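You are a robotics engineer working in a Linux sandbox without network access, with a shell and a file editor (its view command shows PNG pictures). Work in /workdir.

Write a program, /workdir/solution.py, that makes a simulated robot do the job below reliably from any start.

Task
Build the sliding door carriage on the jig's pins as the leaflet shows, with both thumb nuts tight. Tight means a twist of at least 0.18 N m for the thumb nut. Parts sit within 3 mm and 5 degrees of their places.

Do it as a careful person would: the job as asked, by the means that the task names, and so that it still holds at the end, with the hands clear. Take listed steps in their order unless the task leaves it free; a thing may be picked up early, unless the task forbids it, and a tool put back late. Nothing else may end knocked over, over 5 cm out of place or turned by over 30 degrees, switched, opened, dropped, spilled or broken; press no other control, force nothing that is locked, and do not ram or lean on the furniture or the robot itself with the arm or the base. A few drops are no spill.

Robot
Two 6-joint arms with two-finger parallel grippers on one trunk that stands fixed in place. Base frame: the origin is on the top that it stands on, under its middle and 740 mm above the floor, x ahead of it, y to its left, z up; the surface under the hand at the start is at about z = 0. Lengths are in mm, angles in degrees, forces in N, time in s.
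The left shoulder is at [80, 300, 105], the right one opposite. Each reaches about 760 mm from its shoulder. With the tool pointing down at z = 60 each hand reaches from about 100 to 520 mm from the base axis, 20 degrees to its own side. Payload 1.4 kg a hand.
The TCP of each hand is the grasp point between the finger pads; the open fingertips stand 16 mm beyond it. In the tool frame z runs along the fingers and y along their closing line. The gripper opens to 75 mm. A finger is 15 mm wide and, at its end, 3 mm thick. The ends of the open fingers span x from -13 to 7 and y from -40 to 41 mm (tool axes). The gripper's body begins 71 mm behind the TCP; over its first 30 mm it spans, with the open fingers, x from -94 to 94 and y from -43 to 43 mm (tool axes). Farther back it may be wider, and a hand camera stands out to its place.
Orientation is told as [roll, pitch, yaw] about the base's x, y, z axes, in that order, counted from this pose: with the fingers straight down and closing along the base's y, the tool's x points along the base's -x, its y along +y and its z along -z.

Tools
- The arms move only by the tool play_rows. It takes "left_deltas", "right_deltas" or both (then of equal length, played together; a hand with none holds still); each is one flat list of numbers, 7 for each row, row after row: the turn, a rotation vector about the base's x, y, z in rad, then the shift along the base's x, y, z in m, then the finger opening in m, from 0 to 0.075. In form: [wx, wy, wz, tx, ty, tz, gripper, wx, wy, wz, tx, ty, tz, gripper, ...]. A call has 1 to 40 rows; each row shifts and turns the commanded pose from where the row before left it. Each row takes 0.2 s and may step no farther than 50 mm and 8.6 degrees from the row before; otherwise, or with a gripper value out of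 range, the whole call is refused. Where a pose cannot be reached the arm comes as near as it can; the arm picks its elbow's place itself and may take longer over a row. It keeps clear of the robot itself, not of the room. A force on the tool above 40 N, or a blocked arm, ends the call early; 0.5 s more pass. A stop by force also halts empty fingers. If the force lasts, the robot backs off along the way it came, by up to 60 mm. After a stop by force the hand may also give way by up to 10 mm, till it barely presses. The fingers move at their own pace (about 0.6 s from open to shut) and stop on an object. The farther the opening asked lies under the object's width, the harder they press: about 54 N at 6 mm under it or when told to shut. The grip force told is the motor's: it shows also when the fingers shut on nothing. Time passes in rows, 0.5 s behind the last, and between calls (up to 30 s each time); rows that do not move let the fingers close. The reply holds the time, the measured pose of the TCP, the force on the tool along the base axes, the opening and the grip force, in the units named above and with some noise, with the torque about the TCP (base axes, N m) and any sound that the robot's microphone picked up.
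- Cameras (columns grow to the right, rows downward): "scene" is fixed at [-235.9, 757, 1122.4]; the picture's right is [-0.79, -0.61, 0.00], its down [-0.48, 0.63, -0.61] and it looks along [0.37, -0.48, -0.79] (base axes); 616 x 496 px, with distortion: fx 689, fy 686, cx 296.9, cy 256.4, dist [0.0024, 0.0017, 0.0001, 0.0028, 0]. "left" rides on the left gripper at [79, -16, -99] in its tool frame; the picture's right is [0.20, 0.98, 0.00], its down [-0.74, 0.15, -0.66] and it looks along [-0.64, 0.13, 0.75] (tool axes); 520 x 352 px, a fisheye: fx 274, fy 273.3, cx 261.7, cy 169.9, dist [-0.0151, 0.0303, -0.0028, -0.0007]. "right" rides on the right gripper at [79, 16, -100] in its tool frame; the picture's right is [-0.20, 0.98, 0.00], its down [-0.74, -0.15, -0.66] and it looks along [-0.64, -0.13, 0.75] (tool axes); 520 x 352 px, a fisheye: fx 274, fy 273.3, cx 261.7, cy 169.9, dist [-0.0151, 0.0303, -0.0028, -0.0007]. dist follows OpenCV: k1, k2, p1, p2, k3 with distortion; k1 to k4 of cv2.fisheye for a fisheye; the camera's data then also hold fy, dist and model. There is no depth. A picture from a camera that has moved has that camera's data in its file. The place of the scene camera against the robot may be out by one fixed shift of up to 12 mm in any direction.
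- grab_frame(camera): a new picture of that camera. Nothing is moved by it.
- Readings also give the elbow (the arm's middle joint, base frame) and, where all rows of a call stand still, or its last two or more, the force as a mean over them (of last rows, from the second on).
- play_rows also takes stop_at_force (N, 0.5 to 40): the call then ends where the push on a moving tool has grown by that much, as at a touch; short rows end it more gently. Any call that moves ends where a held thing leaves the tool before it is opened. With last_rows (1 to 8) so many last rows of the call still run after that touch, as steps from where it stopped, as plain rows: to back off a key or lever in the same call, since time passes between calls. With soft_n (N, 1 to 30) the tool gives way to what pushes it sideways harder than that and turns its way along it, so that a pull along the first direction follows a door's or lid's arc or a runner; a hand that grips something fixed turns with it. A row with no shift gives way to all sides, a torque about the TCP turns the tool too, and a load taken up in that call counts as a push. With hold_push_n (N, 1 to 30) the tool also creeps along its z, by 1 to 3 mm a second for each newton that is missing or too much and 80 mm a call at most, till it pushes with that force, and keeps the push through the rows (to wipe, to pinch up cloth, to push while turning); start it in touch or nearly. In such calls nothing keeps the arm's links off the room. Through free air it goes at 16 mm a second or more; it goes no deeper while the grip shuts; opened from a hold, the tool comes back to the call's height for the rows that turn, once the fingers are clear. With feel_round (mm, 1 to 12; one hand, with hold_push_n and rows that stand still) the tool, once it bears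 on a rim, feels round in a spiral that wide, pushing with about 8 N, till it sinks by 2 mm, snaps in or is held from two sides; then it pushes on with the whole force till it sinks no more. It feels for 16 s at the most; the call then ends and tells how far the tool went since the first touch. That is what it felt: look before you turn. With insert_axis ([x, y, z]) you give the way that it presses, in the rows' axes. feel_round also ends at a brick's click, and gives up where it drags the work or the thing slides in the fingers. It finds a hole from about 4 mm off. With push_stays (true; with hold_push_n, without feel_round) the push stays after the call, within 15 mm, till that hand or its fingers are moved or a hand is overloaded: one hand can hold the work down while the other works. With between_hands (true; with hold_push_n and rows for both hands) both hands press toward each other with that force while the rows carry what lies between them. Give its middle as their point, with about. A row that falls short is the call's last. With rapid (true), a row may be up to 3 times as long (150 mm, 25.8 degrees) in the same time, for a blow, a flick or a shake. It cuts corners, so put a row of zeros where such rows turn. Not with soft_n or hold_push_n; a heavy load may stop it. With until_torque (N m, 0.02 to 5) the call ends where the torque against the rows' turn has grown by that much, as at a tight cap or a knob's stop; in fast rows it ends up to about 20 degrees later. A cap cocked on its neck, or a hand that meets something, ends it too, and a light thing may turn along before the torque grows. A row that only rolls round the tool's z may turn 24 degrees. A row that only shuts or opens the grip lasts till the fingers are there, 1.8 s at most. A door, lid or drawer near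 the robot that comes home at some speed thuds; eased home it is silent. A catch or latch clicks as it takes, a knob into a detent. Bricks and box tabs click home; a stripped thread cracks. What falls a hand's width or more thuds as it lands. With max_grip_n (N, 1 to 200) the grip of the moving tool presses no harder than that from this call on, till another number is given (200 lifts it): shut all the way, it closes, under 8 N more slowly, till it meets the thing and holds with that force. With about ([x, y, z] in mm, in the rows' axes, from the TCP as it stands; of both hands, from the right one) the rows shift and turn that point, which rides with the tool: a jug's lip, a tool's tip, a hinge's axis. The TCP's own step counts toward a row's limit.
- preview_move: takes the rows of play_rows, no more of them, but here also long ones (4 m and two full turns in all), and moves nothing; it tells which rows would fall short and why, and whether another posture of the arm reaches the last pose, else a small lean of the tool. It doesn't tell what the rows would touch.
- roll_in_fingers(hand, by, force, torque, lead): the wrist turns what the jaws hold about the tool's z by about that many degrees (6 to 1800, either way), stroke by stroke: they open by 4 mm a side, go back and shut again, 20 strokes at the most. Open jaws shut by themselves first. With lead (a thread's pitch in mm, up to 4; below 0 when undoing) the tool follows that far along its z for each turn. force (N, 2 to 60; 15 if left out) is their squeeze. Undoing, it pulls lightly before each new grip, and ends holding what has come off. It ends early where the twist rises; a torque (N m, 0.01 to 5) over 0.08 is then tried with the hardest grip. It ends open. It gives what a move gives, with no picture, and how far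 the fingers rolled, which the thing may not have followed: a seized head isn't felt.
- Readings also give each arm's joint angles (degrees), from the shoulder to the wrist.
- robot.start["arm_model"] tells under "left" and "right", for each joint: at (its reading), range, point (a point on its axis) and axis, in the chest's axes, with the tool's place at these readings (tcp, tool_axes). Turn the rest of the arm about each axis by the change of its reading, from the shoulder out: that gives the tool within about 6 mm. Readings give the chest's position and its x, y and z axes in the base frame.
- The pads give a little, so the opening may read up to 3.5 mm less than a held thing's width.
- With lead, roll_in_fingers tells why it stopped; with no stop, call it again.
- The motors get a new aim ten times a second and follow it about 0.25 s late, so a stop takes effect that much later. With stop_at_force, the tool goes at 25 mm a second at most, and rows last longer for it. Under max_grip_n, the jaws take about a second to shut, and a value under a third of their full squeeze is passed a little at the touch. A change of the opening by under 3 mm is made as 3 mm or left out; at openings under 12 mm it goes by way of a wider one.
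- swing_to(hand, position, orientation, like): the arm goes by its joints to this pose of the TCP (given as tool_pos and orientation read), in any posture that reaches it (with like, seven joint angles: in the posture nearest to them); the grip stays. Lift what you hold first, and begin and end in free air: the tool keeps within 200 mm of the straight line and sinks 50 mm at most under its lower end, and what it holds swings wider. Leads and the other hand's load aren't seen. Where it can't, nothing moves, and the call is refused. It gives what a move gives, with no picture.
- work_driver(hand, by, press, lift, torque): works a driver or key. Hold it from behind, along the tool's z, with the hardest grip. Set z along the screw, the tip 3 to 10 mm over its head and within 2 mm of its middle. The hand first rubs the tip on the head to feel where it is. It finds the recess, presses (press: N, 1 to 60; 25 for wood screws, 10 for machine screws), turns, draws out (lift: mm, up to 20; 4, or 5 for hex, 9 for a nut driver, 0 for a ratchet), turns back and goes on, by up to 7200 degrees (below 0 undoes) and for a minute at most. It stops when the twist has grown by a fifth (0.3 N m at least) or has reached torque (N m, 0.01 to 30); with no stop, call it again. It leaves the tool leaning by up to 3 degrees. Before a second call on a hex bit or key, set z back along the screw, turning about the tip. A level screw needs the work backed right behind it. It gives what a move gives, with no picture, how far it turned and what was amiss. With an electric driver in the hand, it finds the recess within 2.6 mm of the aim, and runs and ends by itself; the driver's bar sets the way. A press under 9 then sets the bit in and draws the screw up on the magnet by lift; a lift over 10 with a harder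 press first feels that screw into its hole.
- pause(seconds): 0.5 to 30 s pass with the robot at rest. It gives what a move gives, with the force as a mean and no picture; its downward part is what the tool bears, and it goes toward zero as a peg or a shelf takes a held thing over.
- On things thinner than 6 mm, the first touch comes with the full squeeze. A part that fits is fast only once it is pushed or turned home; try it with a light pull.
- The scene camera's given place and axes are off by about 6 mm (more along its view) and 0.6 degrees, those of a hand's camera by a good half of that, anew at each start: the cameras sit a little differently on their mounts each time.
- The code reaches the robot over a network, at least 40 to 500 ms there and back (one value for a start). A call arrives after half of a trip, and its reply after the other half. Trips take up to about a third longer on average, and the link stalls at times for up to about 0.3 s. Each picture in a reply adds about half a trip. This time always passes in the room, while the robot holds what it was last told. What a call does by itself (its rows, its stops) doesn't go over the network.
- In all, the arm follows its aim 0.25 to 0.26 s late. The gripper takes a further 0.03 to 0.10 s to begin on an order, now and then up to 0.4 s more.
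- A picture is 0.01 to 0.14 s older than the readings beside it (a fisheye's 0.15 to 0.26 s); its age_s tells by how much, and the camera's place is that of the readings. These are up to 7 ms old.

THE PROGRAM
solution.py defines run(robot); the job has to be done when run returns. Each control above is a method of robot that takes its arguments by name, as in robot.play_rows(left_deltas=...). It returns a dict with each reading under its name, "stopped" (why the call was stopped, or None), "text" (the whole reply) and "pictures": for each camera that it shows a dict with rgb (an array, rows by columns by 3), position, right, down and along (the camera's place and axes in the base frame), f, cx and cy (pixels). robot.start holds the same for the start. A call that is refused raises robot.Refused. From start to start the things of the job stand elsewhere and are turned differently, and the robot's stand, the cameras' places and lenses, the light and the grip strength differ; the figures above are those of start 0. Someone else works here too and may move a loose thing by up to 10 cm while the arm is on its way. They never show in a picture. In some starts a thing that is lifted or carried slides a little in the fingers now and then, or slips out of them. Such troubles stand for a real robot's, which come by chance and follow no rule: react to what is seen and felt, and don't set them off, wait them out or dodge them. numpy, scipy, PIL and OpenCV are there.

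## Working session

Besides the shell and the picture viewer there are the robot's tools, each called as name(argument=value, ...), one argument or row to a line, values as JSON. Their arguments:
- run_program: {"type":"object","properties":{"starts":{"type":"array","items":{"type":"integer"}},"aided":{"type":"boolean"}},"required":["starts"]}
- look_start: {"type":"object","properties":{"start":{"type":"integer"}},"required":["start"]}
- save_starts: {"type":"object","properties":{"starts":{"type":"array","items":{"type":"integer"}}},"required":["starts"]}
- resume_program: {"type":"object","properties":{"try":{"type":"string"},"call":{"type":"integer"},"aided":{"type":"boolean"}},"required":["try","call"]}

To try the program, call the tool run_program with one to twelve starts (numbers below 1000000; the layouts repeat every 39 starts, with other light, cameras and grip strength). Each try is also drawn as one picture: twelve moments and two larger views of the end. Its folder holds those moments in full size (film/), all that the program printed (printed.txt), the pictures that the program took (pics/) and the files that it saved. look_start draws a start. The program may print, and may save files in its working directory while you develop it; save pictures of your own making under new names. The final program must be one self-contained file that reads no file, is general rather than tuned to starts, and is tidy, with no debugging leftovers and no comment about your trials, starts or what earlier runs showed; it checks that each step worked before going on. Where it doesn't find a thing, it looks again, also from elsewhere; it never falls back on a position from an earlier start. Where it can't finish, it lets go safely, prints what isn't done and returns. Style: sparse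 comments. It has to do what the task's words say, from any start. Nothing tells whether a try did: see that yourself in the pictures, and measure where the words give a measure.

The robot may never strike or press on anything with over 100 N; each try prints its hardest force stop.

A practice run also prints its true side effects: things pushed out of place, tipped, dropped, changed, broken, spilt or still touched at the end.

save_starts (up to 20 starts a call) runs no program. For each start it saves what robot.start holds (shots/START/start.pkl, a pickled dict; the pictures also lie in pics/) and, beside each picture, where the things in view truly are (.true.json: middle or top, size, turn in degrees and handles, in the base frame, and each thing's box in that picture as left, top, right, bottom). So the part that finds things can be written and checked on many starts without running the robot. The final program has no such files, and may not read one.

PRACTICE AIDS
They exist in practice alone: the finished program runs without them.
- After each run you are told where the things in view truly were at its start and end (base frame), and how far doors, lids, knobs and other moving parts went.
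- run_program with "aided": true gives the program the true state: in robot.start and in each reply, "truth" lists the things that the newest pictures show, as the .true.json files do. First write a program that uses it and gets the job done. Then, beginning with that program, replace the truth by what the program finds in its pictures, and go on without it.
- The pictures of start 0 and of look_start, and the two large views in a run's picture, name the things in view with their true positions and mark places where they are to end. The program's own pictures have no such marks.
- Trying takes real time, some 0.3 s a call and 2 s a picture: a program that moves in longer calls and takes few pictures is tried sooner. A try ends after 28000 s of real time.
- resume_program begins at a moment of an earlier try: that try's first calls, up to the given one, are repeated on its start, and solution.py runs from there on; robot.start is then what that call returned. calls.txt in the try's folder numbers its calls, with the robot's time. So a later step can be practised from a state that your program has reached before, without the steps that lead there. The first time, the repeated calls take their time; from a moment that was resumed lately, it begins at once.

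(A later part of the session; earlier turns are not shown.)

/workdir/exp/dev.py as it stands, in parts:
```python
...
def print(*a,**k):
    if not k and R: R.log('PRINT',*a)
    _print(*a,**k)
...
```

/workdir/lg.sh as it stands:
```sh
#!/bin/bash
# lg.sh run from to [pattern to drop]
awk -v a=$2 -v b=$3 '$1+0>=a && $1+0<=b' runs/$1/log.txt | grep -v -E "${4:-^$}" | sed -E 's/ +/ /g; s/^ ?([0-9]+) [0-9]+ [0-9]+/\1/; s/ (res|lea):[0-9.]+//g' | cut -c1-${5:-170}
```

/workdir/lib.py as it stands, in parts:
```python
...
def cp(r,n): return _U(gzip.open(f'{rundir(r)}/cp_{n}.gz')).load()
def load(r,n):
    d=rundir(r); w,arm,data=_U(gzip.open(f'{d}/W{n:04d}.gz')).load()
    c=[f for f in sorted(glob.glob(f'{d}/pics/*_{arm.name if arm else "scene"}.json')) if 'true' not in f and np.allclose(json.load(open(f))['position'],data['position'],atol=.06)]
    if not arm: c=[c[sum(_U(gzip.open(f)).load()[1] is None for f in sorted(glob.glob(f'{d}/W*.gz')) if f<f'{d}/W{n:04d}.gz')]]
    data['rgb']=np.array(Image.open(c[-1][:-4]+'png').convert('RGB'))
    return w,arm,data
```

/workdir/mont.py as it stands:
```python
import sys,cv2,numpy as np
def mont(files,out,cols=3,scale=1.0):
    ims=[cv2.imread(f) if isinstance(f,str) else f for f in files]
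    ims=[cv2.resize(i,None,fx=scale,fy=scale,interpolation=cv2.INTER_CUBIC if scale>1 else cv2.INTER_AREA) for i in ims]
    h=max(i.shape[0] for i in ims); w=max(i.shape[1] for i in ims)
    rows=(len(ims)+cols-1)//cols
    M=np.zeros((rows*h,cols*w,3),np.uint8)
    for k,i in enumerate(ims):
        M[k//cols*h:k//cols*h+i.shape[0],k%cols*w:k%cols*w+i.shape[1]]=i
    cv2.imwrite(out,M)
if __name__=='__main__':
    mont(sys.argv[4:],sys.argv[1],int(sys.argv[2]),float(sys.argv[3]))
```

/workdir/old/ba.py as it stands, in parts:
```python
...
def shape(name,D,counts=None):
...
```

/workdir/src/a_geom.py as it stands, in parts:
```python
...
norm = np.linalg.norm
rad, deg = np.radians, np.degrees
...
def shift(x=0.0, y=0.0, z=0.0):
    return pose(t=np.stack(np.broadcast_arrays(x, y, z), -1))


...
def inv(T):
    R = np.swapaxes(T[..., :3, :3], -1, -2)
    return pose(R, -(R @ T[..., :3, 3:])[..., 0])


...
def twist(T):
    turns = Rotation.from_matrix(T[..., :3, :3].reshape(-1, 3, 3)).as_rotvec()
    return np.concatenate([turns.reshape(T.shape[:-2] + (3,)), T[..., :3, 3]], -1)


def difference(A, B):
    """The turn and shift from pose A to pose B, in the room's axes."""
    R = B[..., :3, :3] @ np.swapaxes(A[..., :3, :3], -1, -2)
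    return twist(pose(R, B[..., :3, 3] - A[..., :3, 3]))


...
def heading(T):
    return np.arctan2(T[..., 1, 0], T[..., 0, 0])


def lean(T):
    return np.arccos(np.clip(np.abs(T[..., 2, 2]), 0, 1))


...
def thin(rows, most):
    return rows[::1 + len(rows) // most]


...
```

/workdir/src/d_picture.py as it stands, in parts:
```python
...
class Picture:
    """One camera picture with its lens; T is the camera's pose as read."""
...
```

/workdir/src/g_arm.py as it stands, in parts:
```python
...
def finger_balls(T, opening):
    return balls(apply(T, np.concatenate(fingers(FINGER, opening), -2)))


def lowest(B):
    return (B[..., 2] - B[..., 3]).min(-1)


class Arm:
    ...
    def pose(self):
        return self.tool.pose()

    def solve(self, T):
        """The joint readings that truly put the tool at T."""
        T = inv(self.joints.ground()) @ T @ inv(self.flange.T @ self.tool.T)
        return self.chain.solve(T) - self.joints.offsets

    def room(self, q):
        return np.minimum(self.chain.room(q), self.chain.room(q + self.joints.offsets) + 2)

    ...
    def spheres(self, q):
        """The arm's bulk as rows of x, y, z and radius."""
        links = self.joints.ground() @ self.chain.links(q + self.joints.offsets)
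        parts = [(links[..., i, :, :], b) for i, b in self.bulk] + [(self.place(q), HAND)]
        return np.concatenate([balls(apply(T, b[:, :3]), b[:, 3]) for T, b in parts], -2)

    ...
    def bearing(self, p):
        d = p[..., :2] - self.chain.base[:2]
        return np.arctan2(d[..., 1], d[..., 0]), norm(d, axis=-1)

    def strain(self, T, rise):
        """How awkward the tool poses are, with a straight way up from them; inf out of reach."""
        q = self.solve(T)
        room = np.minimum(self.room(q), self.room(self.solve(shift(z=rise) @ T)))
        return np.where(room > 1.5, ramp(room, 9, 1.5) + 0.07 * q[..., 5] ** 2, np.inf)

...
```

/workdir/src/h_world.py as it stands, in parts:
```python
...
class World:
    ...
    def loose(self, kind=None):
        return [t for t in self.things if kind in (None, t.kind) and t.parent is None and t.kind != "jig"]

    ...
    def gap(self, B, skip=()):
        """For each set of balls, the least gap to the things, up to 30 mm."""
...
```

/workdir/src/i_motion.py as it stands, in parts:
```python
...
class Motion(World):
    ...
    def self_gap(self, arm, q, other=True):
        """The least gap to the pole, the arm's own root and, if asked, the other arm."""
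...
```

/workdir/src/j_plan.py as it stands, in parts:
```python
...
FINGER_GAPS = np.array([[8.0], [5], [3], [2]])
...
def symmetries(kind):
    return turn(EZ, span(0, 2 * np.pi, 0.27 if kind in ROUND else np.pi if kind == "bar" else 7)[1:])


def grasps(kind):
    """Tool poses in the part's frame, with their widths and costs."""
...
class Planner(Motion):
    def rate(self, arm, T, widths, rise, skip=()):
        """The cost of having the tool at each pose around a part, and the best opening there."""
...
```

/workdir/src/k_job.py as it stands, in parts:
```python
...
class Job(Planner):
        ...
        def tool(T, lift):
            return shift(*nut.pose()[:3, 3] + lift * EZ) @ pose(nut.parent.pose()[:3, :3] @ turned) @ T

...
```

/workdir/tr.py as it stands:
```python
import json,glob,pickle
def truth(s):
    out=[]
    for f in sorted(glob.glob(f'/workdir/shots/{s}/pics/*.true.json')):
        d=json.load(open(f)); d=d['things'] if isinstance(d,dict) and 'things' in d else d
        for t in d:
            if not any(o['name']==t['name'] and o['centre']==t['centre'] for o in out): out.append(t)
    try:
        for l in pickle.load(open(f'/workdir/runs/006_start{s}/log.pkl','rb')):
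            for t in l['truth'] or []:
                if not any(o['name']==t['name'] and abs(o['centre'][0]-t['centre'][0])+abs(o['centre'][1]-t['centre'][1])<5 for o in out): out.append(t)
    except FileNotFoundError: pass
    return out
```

```bash
cd /workdir; export OMP_NUM_THREADS=1 OPENBLAS_NUM_THREADS=1; ./lg.sh 020_start13 0 130 ' look|STOP' | head -24; n=$(grep -m1 CHECKPOINT runs/020_start13/log.txt | awk '{print $1}'); cat > t29.py <<'E'
from lib import *
def why(w,thing,arms=None):
    G,widths,costs=grasps(thing.kind); T=(thing.pose()@symmetries(thing.kind)[:,None]@G); widths=np.broadcast_to(widths,T.shape[:2]).ravel(); tl=np.broadcast_to(deg(lean(G)),T.shape[:2]).ravel(); T=T.reshape(-1,4,4)
    for arm in w.arms:
        st=arm.strain(T,12); c,o=w.rate(arm,T,widths,12); q=arm.solve(T)
        print(arm.name,'r %.0f'%arm.bearing(thing.pose()[:3,3])[1],'reach',np.isfinite(st).sum(),'ok',np.isfinite(c).sum(),'bestroom %.1f'%arm.room(q).max())
        for i in thin(np.flatnonzero(np.isfinite(st)),10):
            sp=arm.spheres(q[i])[3:]
            print('  ',i,'tilt %.0f cost %.1f'%(tl[i],c[i]),'fing',np.array([w.gap(finger_balls(shift(z=3)@T[i],widths[i]+2*g)) for g in FINGER_GAPS[:,0]]),'tips',np.array([w.gap(finger_balls(T[i],widths[i]+2*g)) for g in FINGER_GAPS[:,0]]),'bulk %.0f %.0f %.0f'%(w.gap(sp),lowest(sp),w.self_gap(arm,q[i:i+1],False)[0]))
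if __name__=='__main__':
    w=cp(sys.argv[1],int(sys.argv[2]))
    for t in w.things:
        if t.parent is None: print(t.kind,t.pose()[:3,3].round(),round(deg(heading(t.pose()))),end='; ')
    print()
    for t in w.loose(sys.argv[3]): why(w,t)
E
python3 t29.py 020_start13 $n frame; python3 mont.py v/m.png 2 0.8 runs/020_start13/L0007.jpg $(ls runs/020_start13/L00*.jpg | sed -n 6p)
```

```text
0 plant leaflet [586. 93. 0.] -100 
0 plant bar [ 229. -115. -0.] -121 
0 plant block [ 362. -193. -0.] 80 
0 plant buffer [ 525. -212. -0.] -48 ?
0 plant wheel [ 606. -207. -0.] 0 ?
0 plant wheel [392. 248. -0.] 0 ?
0 plant bush [ 275. -299. 0.] 0 ?
0 plant bush [533. 467. 0.] 0 ?
7 plant jig [393. 88. -0.] -90 
7 plant frame [305. 201. -0.] 89 
7 plant wiper [487. 303. -0.] -8 
7 plant nut [508. 141. -0.] 0 ?
21 plant nut [138. 146. 0.] 0 
35 CHECKPOINT frame
35 plan frame none
35 forget frame [299. 194. -0.] 0
35 PRINT Mishap while fitting the frame: it is not found within reach
bar [ 223. -129.    0.] -121; block [ 358. -208.   -0.] 80; buffer [ 521. -226.   -0.] -48; wheel [ 602. -220.   -0.] 0; wheel [385. 240.  -0.] 0; bush [ 271. -318.    0.] 0; bush [524. 462.   0.] 0; jig [388.  81.   0.] -90; frame [299. 194.  -0.] 89; wiper [480. 297.   0.] -8; nut [503. 134.  -0.] 0; nut [137. 146.   0.] 0; 
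left r 262 reach 15 ok 0 bestroom 37.7
   0 tilt 24 cost inf fing [-8.35 -6.8  -4.88 -4.19] tips [-8.52 -6.8  -5.61 -4.61] bulk 21 42 115
   2 tilt 0 cost inf fing [-8.59 -6.85 -4.85 -4.08] tips [-7.09 -7.09 -5.62 -4.62] bulk 28 60 120
   4 tilt 16 cost inf fing [-8.91 -6.64 -4.83 -4.28] tips [-8.49 -7.29 -5.38 -4.47] bulk 30 60 131
   11 tilt 12 cost inf fing [-8.63 -6.76 -5.13 -4.22] tips [-8.95 -7.23 -5.49 -4.78] bulk 23 57 142
   13 tilt 8 cost inf fing [-8.09 -6.79 -4.88 -4.17] tips [-8.55 -6.79 -5.57 -4.66] bulk 30 60 140
   15 tilt 23 cost inf fing [-8.49 -6.81 -4.9  -3.9 ] tips [-8.94 -6.82 -5.62 -4.62] bulk 30 56 132
   17 tilt 35 cost inf fing [-8.66 -6.83 -4.9  -3.9 ] tips [-8.66 -6.83 -5.65 -4.65] bulk 20 30 126
   19 tilt 45 cost inf fing [-7.64 -6.84 -4.89 -4.13] tips [-7.76 -6.84 -4.95 -4.67] bulk -4 6 123
right r 548 reach 6 ok 0 bestroom 25.6
   4 tilt 16 cost inf fing [-8.91 -6.64 -4.83 -4.28] tips [-8.49 -7.29 -5.38 -4.47] bulk 30 60 132
   5 tilt 23 cost inf fing [-8.85 -6.63 -5.   -4.27] tips [-8.94 -7.27 -5.36 -4.45] bulk 30 55 149
   6 tilt 29 cost inf fing [-8.67 -6.63 -5.25 -4.25] tips [-8.48 -7.25 -5.34 -4.54] bulk 30 42 158
   7 tilt 35 cost inf fing [-8.65 -6.62 -5.24 -4.24] tips [-8.97 -7.24 -5.34 -4.94] bulk 22 29 166
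   8 tilt 40 cost inf fing [-8.12 -6.62 -5.23 -4.23] tips [-8.48 -7.24 -5.93 -4.93] bulk 13 17 170
   9 tilt 45 cost inf fing [-7.73 -7.1  -5.23 -4.23] tips [-7.9  -7.23 -5.92 -4.92] bulk 7 5 174
```

View /workdir/v/m.png

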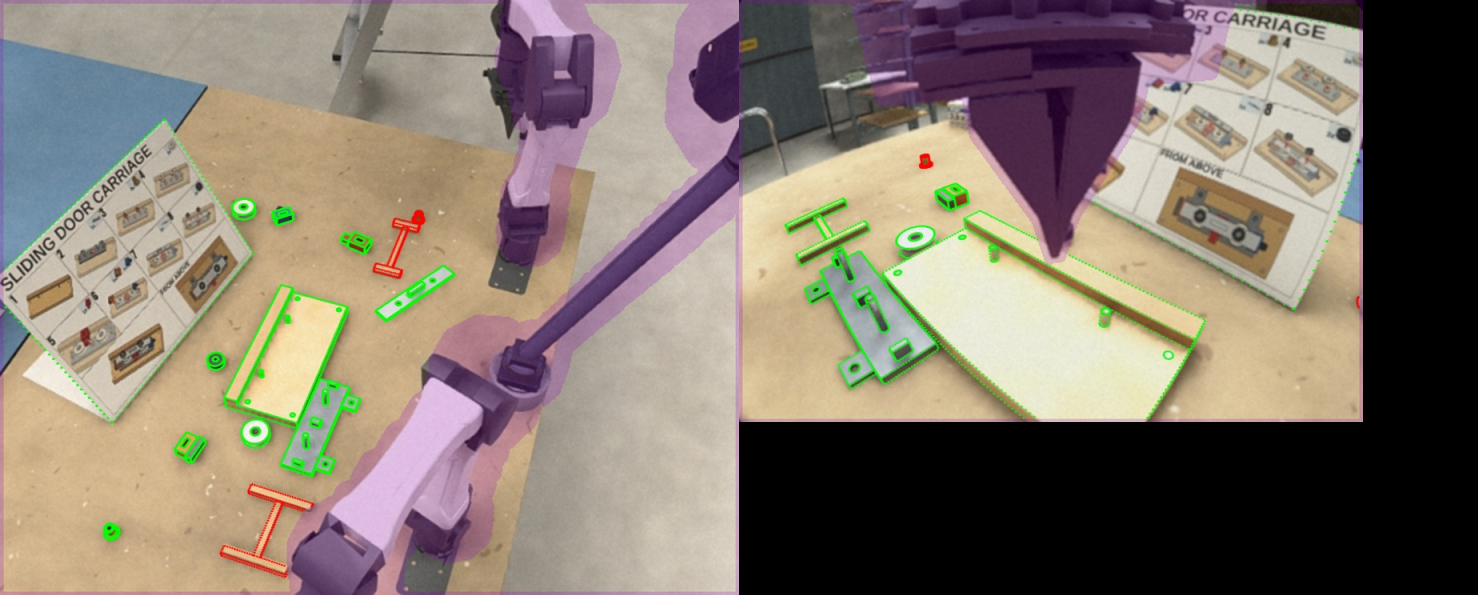

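```bash
cd /workdir; export OMP_NUM_THREADS=1 OPENBLAS_NUM_THREADS=1; n=$(grep 'CHECKPOINT wiper' runs/020_start27/log.txt | awk '{print $1}'); ./lg.sh 020_start27 $n 400 ' look' 190 | head -30;  python3 t29.py 020_start27 $n wiper; n=$(grep 'CHECKPOINT wiper' runs/020_start25/log.txt | awk '{print $1}'); ./lg.sh 020_start25 $n $((n+150)) ' look|  at |desc' 190 | grep -E 'plan|PRINT|STOP|PUT' | head -20
```

```text
275 PUT block [0.05 0.01 7.96] tilt 0.4 yaw -0.6
275 CHECKPOINT wiper
275 plan wiper 3.08 right [153.2 292. 0. ] tilt 35 w34/50 RELAY [150. -96. 0.]
277 PRINT Mishap while fitting the wiper: no clear way for the right arm
277 plan wiper 4.50 right [153.2 292. 0. ] tilt 35 w34/50 RELAY [150. -96. 0.]
277 PRINT Mishap while fitting the wiper: no clear way for the right arm
277 plan wiper 5.90 right [153.2 292. 0. ] tilt 35 w34/50 RELAY [150. 69. 0.]
277 PRINT Mishap while fitting the wiper: no clear way for the right arm
277 plan wiper 6.09 left [153.2 292. 0. ] tilt 24 w40/56 seat [-77. 0. 8.]
279 PRINT Mishap while fitting the wiper: no clear way for the left arm
279 plan wiper 7.31 right [153.2 292. 0. ] tilt 35 w34/50 RELAY [150. 69. 0.]
281 PRINT Mishap while fitting the wiper: no clear way for the right arm
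281 forget wiper [153. 292. 0.] 0
293 forget nut [517. 706. 0.] 2
295 plant nut [470. 492. -0.] 0 
351 plan wiper none
351 PRINT Mishap while fitting the wiper: it is not found within reach
357 plant wiper [155. 293. -0.] -122 
358 plan wiper 3.07 right [155.1 293.4 -0. ] tilt 35 w34/50 RELAY [176. 41. 0.]
358 PRINT Mishap while fitting the wiper: no clear way for the right arm
358 plan wiper 4.49 right [155.1 293.4 -0. ] tilt 35 w34/50 RELAY [176. -69. 0.]
358 PRINT Mishap while fitting the wiper: no clear way for the right arm
358 PRINT Stopped (too many mishaps). Not done: fitting the wiper, fitting the buffer, fitting the bar, fitting the nut, tightening the nuts.
361 END pics 80
bar [ 213. -379.    0.] 118; wiper [153. 292.   0.] -122; buffer [ 334. -378.    0.] -62; nut [ 486. -324.   -0.] 0; jig [376.  69.   0.] -90; nut [515. 703.   0.] 0; 
left r 94 reach 48 ok 1 bestroom 28.7
   0 tilt 24 cost inf fing [8. 5. 3. 2.] tips [8. 5. 3. 2.] bulk 30 46 -35
   11 tilt 12 cost inf fing [5.14 2.33 1.19 1.19] tips [ 5.  2.  0. -1.] bulk 30 58 -17
   16 tilt 29 cost inf fing [8. 5. 3. 2.] tips [8. 5. 3. 2.] bulk 30 48 -40
   23 tilt 8 cost inf fing [8. 5. 3. 2.] tips [8. 5. 3. 2.] bulk 30 58 -48
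   34 tilt 16 cost inf fing [8. 5. 3. 2.] tips [8. 5. 3. 2.] bulk 30 58 -40
   42 tilt 0 cost inf fing [8. 5. 3. 2.] tips [8. 5. 3. 2.] bulk 30 58 -32
   47 tilt 35 cost inf fing [8. 5. 3. 2.] tips [8. 5. 3. 2.] bulk 30 33 -55
   60 tilt 24 cost inf fing [8. 5. 3. 2.] tips [8. 5. 3. 2.] bulk 30 43 -39
   71 tilt 12 cost inf fing [8. 5. 3. 2.] tips [8. 5. 3. 2.] bulk 30 58 -1
   76 tilt 29 cost inf fing [8. 5. 3. 2.] tips [8. 5. 3. 2.] bulk 30 45 -38
right r 599 reach 8 ok 8 bestroom 16.8
   17 tilt 35 cost 0.2 fing [8. 5. 3. 2.] tips [8. 5. 3. 2.] bulk 30 34 52
   18 tilt 40 cost 0.0 fing [8. 5. 3. 2.] tips [8. 5. 3. 2.] bulk 30 22 62
   19 tilt 45 cost 0.5 fing [8. 5. 3. 2.] tips [8. 5. 3. 2.] bulk 30 10 69
   37 tilt 35 cost 0.1 fing [8. 5. 3. 2.] tips [8. 5. 3. 2.] bulk 30 35 54
   38 tilt 40 cost 0.0 fing [8. 5. 3. 2.] tips [8. 5. 3. 2.] bulk 30 23 64
   39 tilt 45 cost 0.4 fing [8. 5. 3. 2.] tips [8. 5. 3. 2.] bulk 30 11 70
   78 tilt 40 cost 0.0 fing [8. 5. 3. 2.] tips [8. 5. 3. 2.] bulk 30 19 55
   79 tilt 45 cost 0.8 fing [8. 5. 3. 2.] tips [8. 5. 3. 2.] bulk 30 7 63
322 PUT block [-0.08 0.22 7.95] tilt 0.1 yaw 0.1
331 plant wiper [-166. 39. 0.] -130 
331 plan wiper 1.13 left [-165.5 38.6 0. ] tilt 8 w34/50 seat [-77. 0. 8.]
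331 PRINT Mishap while fitting the wiper: no clear way for the left arm
331 plan wiper 1.92 right [-165.5 38.6 0. ] tilt 12 w34/50 RELAY [ 281. -151. 0.]
333 PRINT Mishap while fitting the wiper: no clear way for the right arm
333 plan wiper 2.24 left [-165.5 38.6 0. ] tilt 29 w34/50 seat [-77. 0. 8.]
339 plan wiper 2.10 left [-165. 38.4 0. ] tilt 29 w34/50 seat [-77. 0. 8.]
368 PUT wiper [-76.79 0.38 7.91] tilt 0.1 yaw 0.2
368 plan buffer 1.33 right [ 386.5 -107.2 0.1] tilt 0 w34/50 RELAY [176. -41. 0.]
373 plan buffer 1.21 right [ 386.4 -107.2 0.1] tilt 0 w34/50 RELAY [202. -69. 0.]
393 PUT buffer [202.31 -68.57 0. ] tilt 0.0 yaw -90.0
393 plan buffer 0.28 left [202.3 -68.6 0. ] tilt 8 w34/50 seat [77. 0. 8.]
398 plan buffer 0.19 left [202.1 -68.3 -0. ] tilt 8 w34/50 seat [77. 0. 8.]
423 PUT buffer [77.06 0.06 8. ] tilt 0.6 yaw -0.3
423 plan bar 0.64 right [519.2 -53.1 6.5] tilt 16 w8/24 seat [ 0. 0. 27.]
428 plan bar 0.49 right [519.2 -53.2 6.5] tilt 16 w8/24 seat [ 0. 0. 27.]
458 PUT bar [ 0.11 0.32 26.91] tilt 0.3 yaw 0.4
458 plan nut 0.16 left [137.6 61.8 -0.1] tilt 0 w28/44 seat [-43. 0. 38.]
463 plan nut 0.08 left [137.5 61.7 -0.1] tilt 0 w28/44 seat [-43. 0. 38.]
```

```bash
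cd /workdir; export OMP_NUM_THREADS=1 OPENBLAS_NUM_THREADS=1; n=$(grep 'PUT nut' runs/020_start37/log.txt | awk '{print $1}'); ./lg.sh 020_start37 $n $((n+75)) '' 150 | head -50; n=$(grep 'CHECKPOINT bush' runs/020_start38/log.txt | awk '{print $1}'); python3 t29.py 020_start38 $n bush | grep -v tilt;  python3 t29.py 020_start38 $n wheel | grep -v tilt | tail -4
```

```text
352 look l jig:0.87 bar:0.82 blo:0.86 wip:0.84 buf:0.84 nut:0.74 nut:0.75 
352 PUT nut [43.07 0.74 38.28] tilt 0.2 yaw 120.0
352 plan nut 10.27 right [583.8 -2.1 -0.1] tilt 29 w28/44 RELAY [150. -69. 0.]
357 look r nut:0.56 
357 plan nut 13.14 right [587.1 -0.1 -0.1] tilt 35 w28/44 RELAY [228. 123. 0.]
359 look r nut:0.00 
359 forget nut [587. -0. -0.] 1
360 look s jig:0.87 bar:0.67 blo:0.67 wip:0.76 whe:0.00 nut:0.54 
362 plant nut [589. -2. 0.] -0 
362 look r jig:0.85 fra:0.91 buf:0.87 nut:0.82 
362 plan nut 13.06 right [588.8 -1.9 0. ] tilt 35 w28/44 RELAY [176. 41. 0.]
364 look r nut:0.00 
364 forget nut [589. -2. 0.] 1
365 plant nut [586. 2. 0.] 0 ?
365 look s jig:0.88 bar:0.67 blo:0.66 wip:0.75 whe:0.00 nut:0.54 nut:0.63 
367 forget nut [586. 2. 0.] 1
367 look r jig:0.34 buf:0.00 nut:0.00 
369 look r 
372 look r 
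375 look r 
377 look r 
378 plant nut [586. 2. 0.] -0 ?
378 look s jig:0.86 bar:0.68 blo:0.67 wip:0.78 whe:0.00 nut:0.55 nut:0.63 
380 forget nut [586. 2. 0.] 1
380 look r nut:0.00 
382 look r 
384 look r jig:0.44 fra:0.00 bar:0.00 blo:0.00 buf:0.00 whe:0.00 
386 look r 
388 look r jig:0.81 fra:0.87 bar:0.66 blo:0.84 wip:0.00 buf:0.61 whe:0.76 whe:0.49 nut:0.74 
389 plant nut [586. 3. 0.] 0 ?
389 look s jig:0.86 bar:0.68 blo:0.68 wip:0.78 whe:0.00 nut:0.61 nut:0.63 
391 forget nut [586. 3. 0.] 1
391 look r nut:0.00 
393 plant nut [586. 1. -0.] -0 
393 look r jig:0.90 bar:0.78 blo:0.76 buf:0.75 whe:0.81 nut:0.83 nut:0.87 
393 plan nut 13.11 right [586.2 1.3 -0. ] tilt 35 w28/44 RELAY [202. 123. 0.]
395 look r nut:0.00 
395 forget nut [586. 1. -0.] 1
396 plant nut [586. 3. 0.] -0 ?
396 look s jig:0.88 bar:0.67 blo:0.67 wip:0.79 whe:0.00 nut:0.59 nut:0.63 
398 forget nut [586. 3. 0.] 1
398 look r jig:0.35 fra:0.00 buf:0.00 nut:0.00 
400 plant nut [586. 1. 0.] -0 
400 look r jig:0.90 bar:0.74 blo:0.80 buf:0.78 whe:0.76 nut:0.83 nut:0.85 
400 plan nut 13.11 right [585.8 1.4 0. ] tilt 35 w28/44 RELAY [176. 41. 0.]
402 look r nut:0.00 
402 forget nut [586. 1. 0.] 1
403 plant nut [586. 3. 0.] -0 ?
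403 look s jig:0.87 bar:0.68 blo:0.67 wip:0.80 whe:0.00 nut:0.61 nut:0.64 
405 forget nut [586. 3. 0.] 1
jig [370. -78.   0.] -180; bar [191. 181.   1.] -11; wiper [ 512. -189.    0.] -133; nut [ 203. -228.   -0.] 0; nut [ 564. -106.   -0.] 0; bush [211. -37.  -0.] 0; bush [702. 128.  -0.] 0; wheel [329.  89.   0.] 0; wheel [761. -45.  -0.] 0; block [ 106. -120.    0.] 45; buffer [ 22. -90.   0.] 178; 
left r 369 reach 141 ok 131 bestroom 38.7
right r 304 reach 145 ok 124 bestroom 38.7
left r 665 reach 1 ok 1 bestroom 3.5
right r 772 reach 0 ok 0 bestroom -1.7
left r 341 reach 144 ok 140 bestroom 38.8
right r 473 reach 108 ok 89 bestroom 31.6
left r 781 reach 0 ok 0 bestroom -2.0
right r 746 reach 0 ok 0 bestroom -1.7
```

```bash
cd /workdir; python3 mont.py v/m.png 3 0.66 runs/020_start37/L0{357,359,362,364,367,384}.jpg; grep -E "grip|descended" runs/020_start37/log.txt | tail -8 | cut -c1-120
```

```text
 346   474   40   descended [ 0.05  0.28 -0.04] [ 0.23 -0.14 -1.26]
 350   478   40   grip 37.4 -> 37.4 [0.5 0.1 0.2] 0.0
 444   636   64   descended [ 0.08 -0.12  0.07] [ 0.59  0.39 -7.33]
 445   637   64   grip 20.0 -> 20.4 [0.9 0.8 0.5] 0.0
 445   637   64 PRINT Mishap while fitting the nut: the grip missed
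 652  1000  120   descended [-0.42  0.31 -0.12] [-0.58 -0.23 -5.62]
 653  1001  120   grip 20.0 -> 19.6 [-0.6 -0.5 -0.2] 0.1
 653  1001  120 PRINT Mishap while fitting the nut: the grip missed
```

View /workdir/v/m.png

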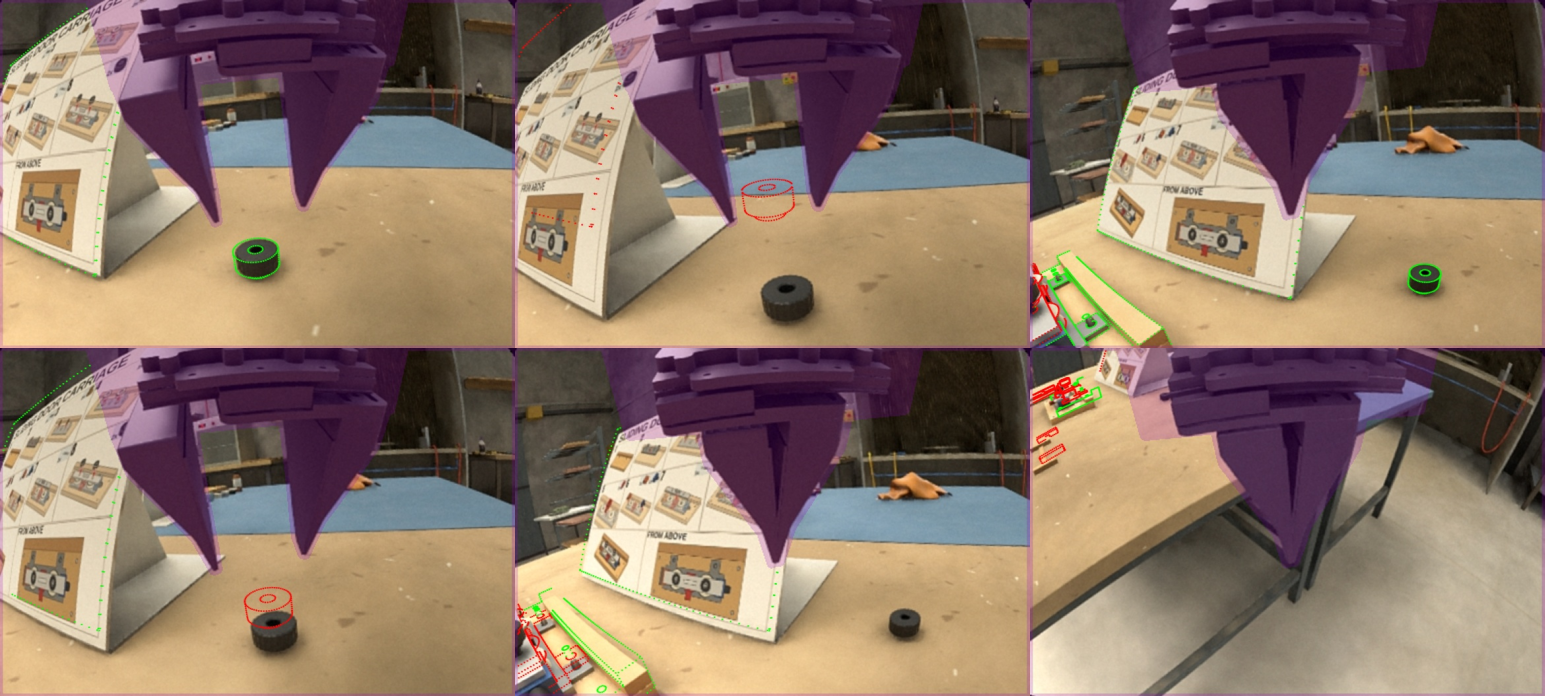

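```bash
cd /workdir; export OMP_NUM_THREADS=1 OPENBLAS_NUM_THREADS=1; sed -n '356,368p' runs/020_start37/calls.txt | cut -c1-220; python3 - <<'E'
from lib import *
for n in (357,359,362,364,367,384,388):
    w,arm,d=load('020_start37',n); p=Picture(d)
    print(n,'q',deg(arm.joints.read).round(1),'off',deg(arm.joints.offsets).round(1),'aim-read',difference(arm.aim,arm.reading)*np.r_[[57.3]*3,1,1,1],'cam',(lambda v:np.r_[deg(v[:3]),v[3:]].round(1))(twist(inv(arm.reading)@p.T)),'fk',norm(difference(arm.chain.tool(arm.joints.read),arm.reading)).round(2),d.get('age_s'))
print(deg(arm.chain.limits),deg(arm.chain.straight))
E
```

```text
356 492.3 s play_rows
357 492.4 s grab_frame
358 494.5 s play_rows
359 494.7 s grab_frame
360 495.2 s grab_frame
361 498.8 s play_rows
362 499.0 s grab_frame
363 502.2 s play_rows
364 502.4 s grab_frame
365 503.0 s grab_frame
366 506.2 s play_rows
367 506.4 s grab_frame
368 512.9 s play_rows
357 q [30.4 61.5 23.9 56.9 91.3  4.5] off [-0.   0.8  0.4  3.4 -1.  -4. ] aim-read [ 0.25 -0.5  -0.07  1.79  1.14  3.34] cam [-28.3 -35.2  96.9  85.5  16.5 -97.1] fk 0.0 0.213
359 q [30.4 57.3 41.6 43.5 91.   4.8] off [-0.6  3.  -2.   4.   0.3 -5.6] aim-read [ -1.03   1.61  -0.14  -2.04  -2.36 -12.94] cam [-28.8 -35.6  96.8  83.9  17.2 -97.6] fk 0.0 0.222
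362 q [41.1 43.7 49.1 46.6 91.2  5.3] off [-0.6  3.  -2.   4.   0.3 -5.6] aim-read [ 0.1  -0.02 -0.    1.46  0.73  0.64] cam [-29.6 -36.2  96.8  80.3  17.5 -99.2] fk 0.0 0.225
364 q [30.6 54.4 39.6 45.9 90.8  4.8] off [-0.6  2.9 -2.1  4.2  0.3 -5.6] aim-read [-0.01  0.02  0.14 -1.63  0.88 -0.72] cam [-29.5 -36.2  96.8  80.4  17.4 -99.8] fk 0.0 0.208
367 q [41.  42.6 50.9 46.3 91.3  5.2] off [-0.6  3.  -2.5  4.6  0.1 -5.5] aim-read [ 0.07  0.14 -0.06 -0.15 -1.36  1.55] cam [-29.6 -36.   96.8  80.4  17.5 -98.9] fk 0.0 0.198
384 q [-33.3  24.9  75.9  69.4  90.2 -83.1] off [-0.5  3.2 -2.3  4.2  0.2 -5.5] aim-read [ 0.22 -0.07 -0.18 -1.57  1.09  0.29] cam [-29.5 -36.2  96.7  79.5  17.8 -98.7] fk 0.08 0.226
388 q [ 49.7   9.4  93.9  71.2  91.5 -80.6] off [-0.6  2.7 -2.2  4.5  0.1 -5.6] aim-read [-0.02 -0.01  0.07  2.02  0.82 -0.54] cam [-29.5 -36.1  96.8  77.7  16.9 -98.7] fk 0.08 0.196
[[-148.  173.]
 [ -88.  118.]
 [   2.  175.]
 [ -88.   88.]
 [   2.  178.]
 [-118.  118.]] 13.733152994795974
```

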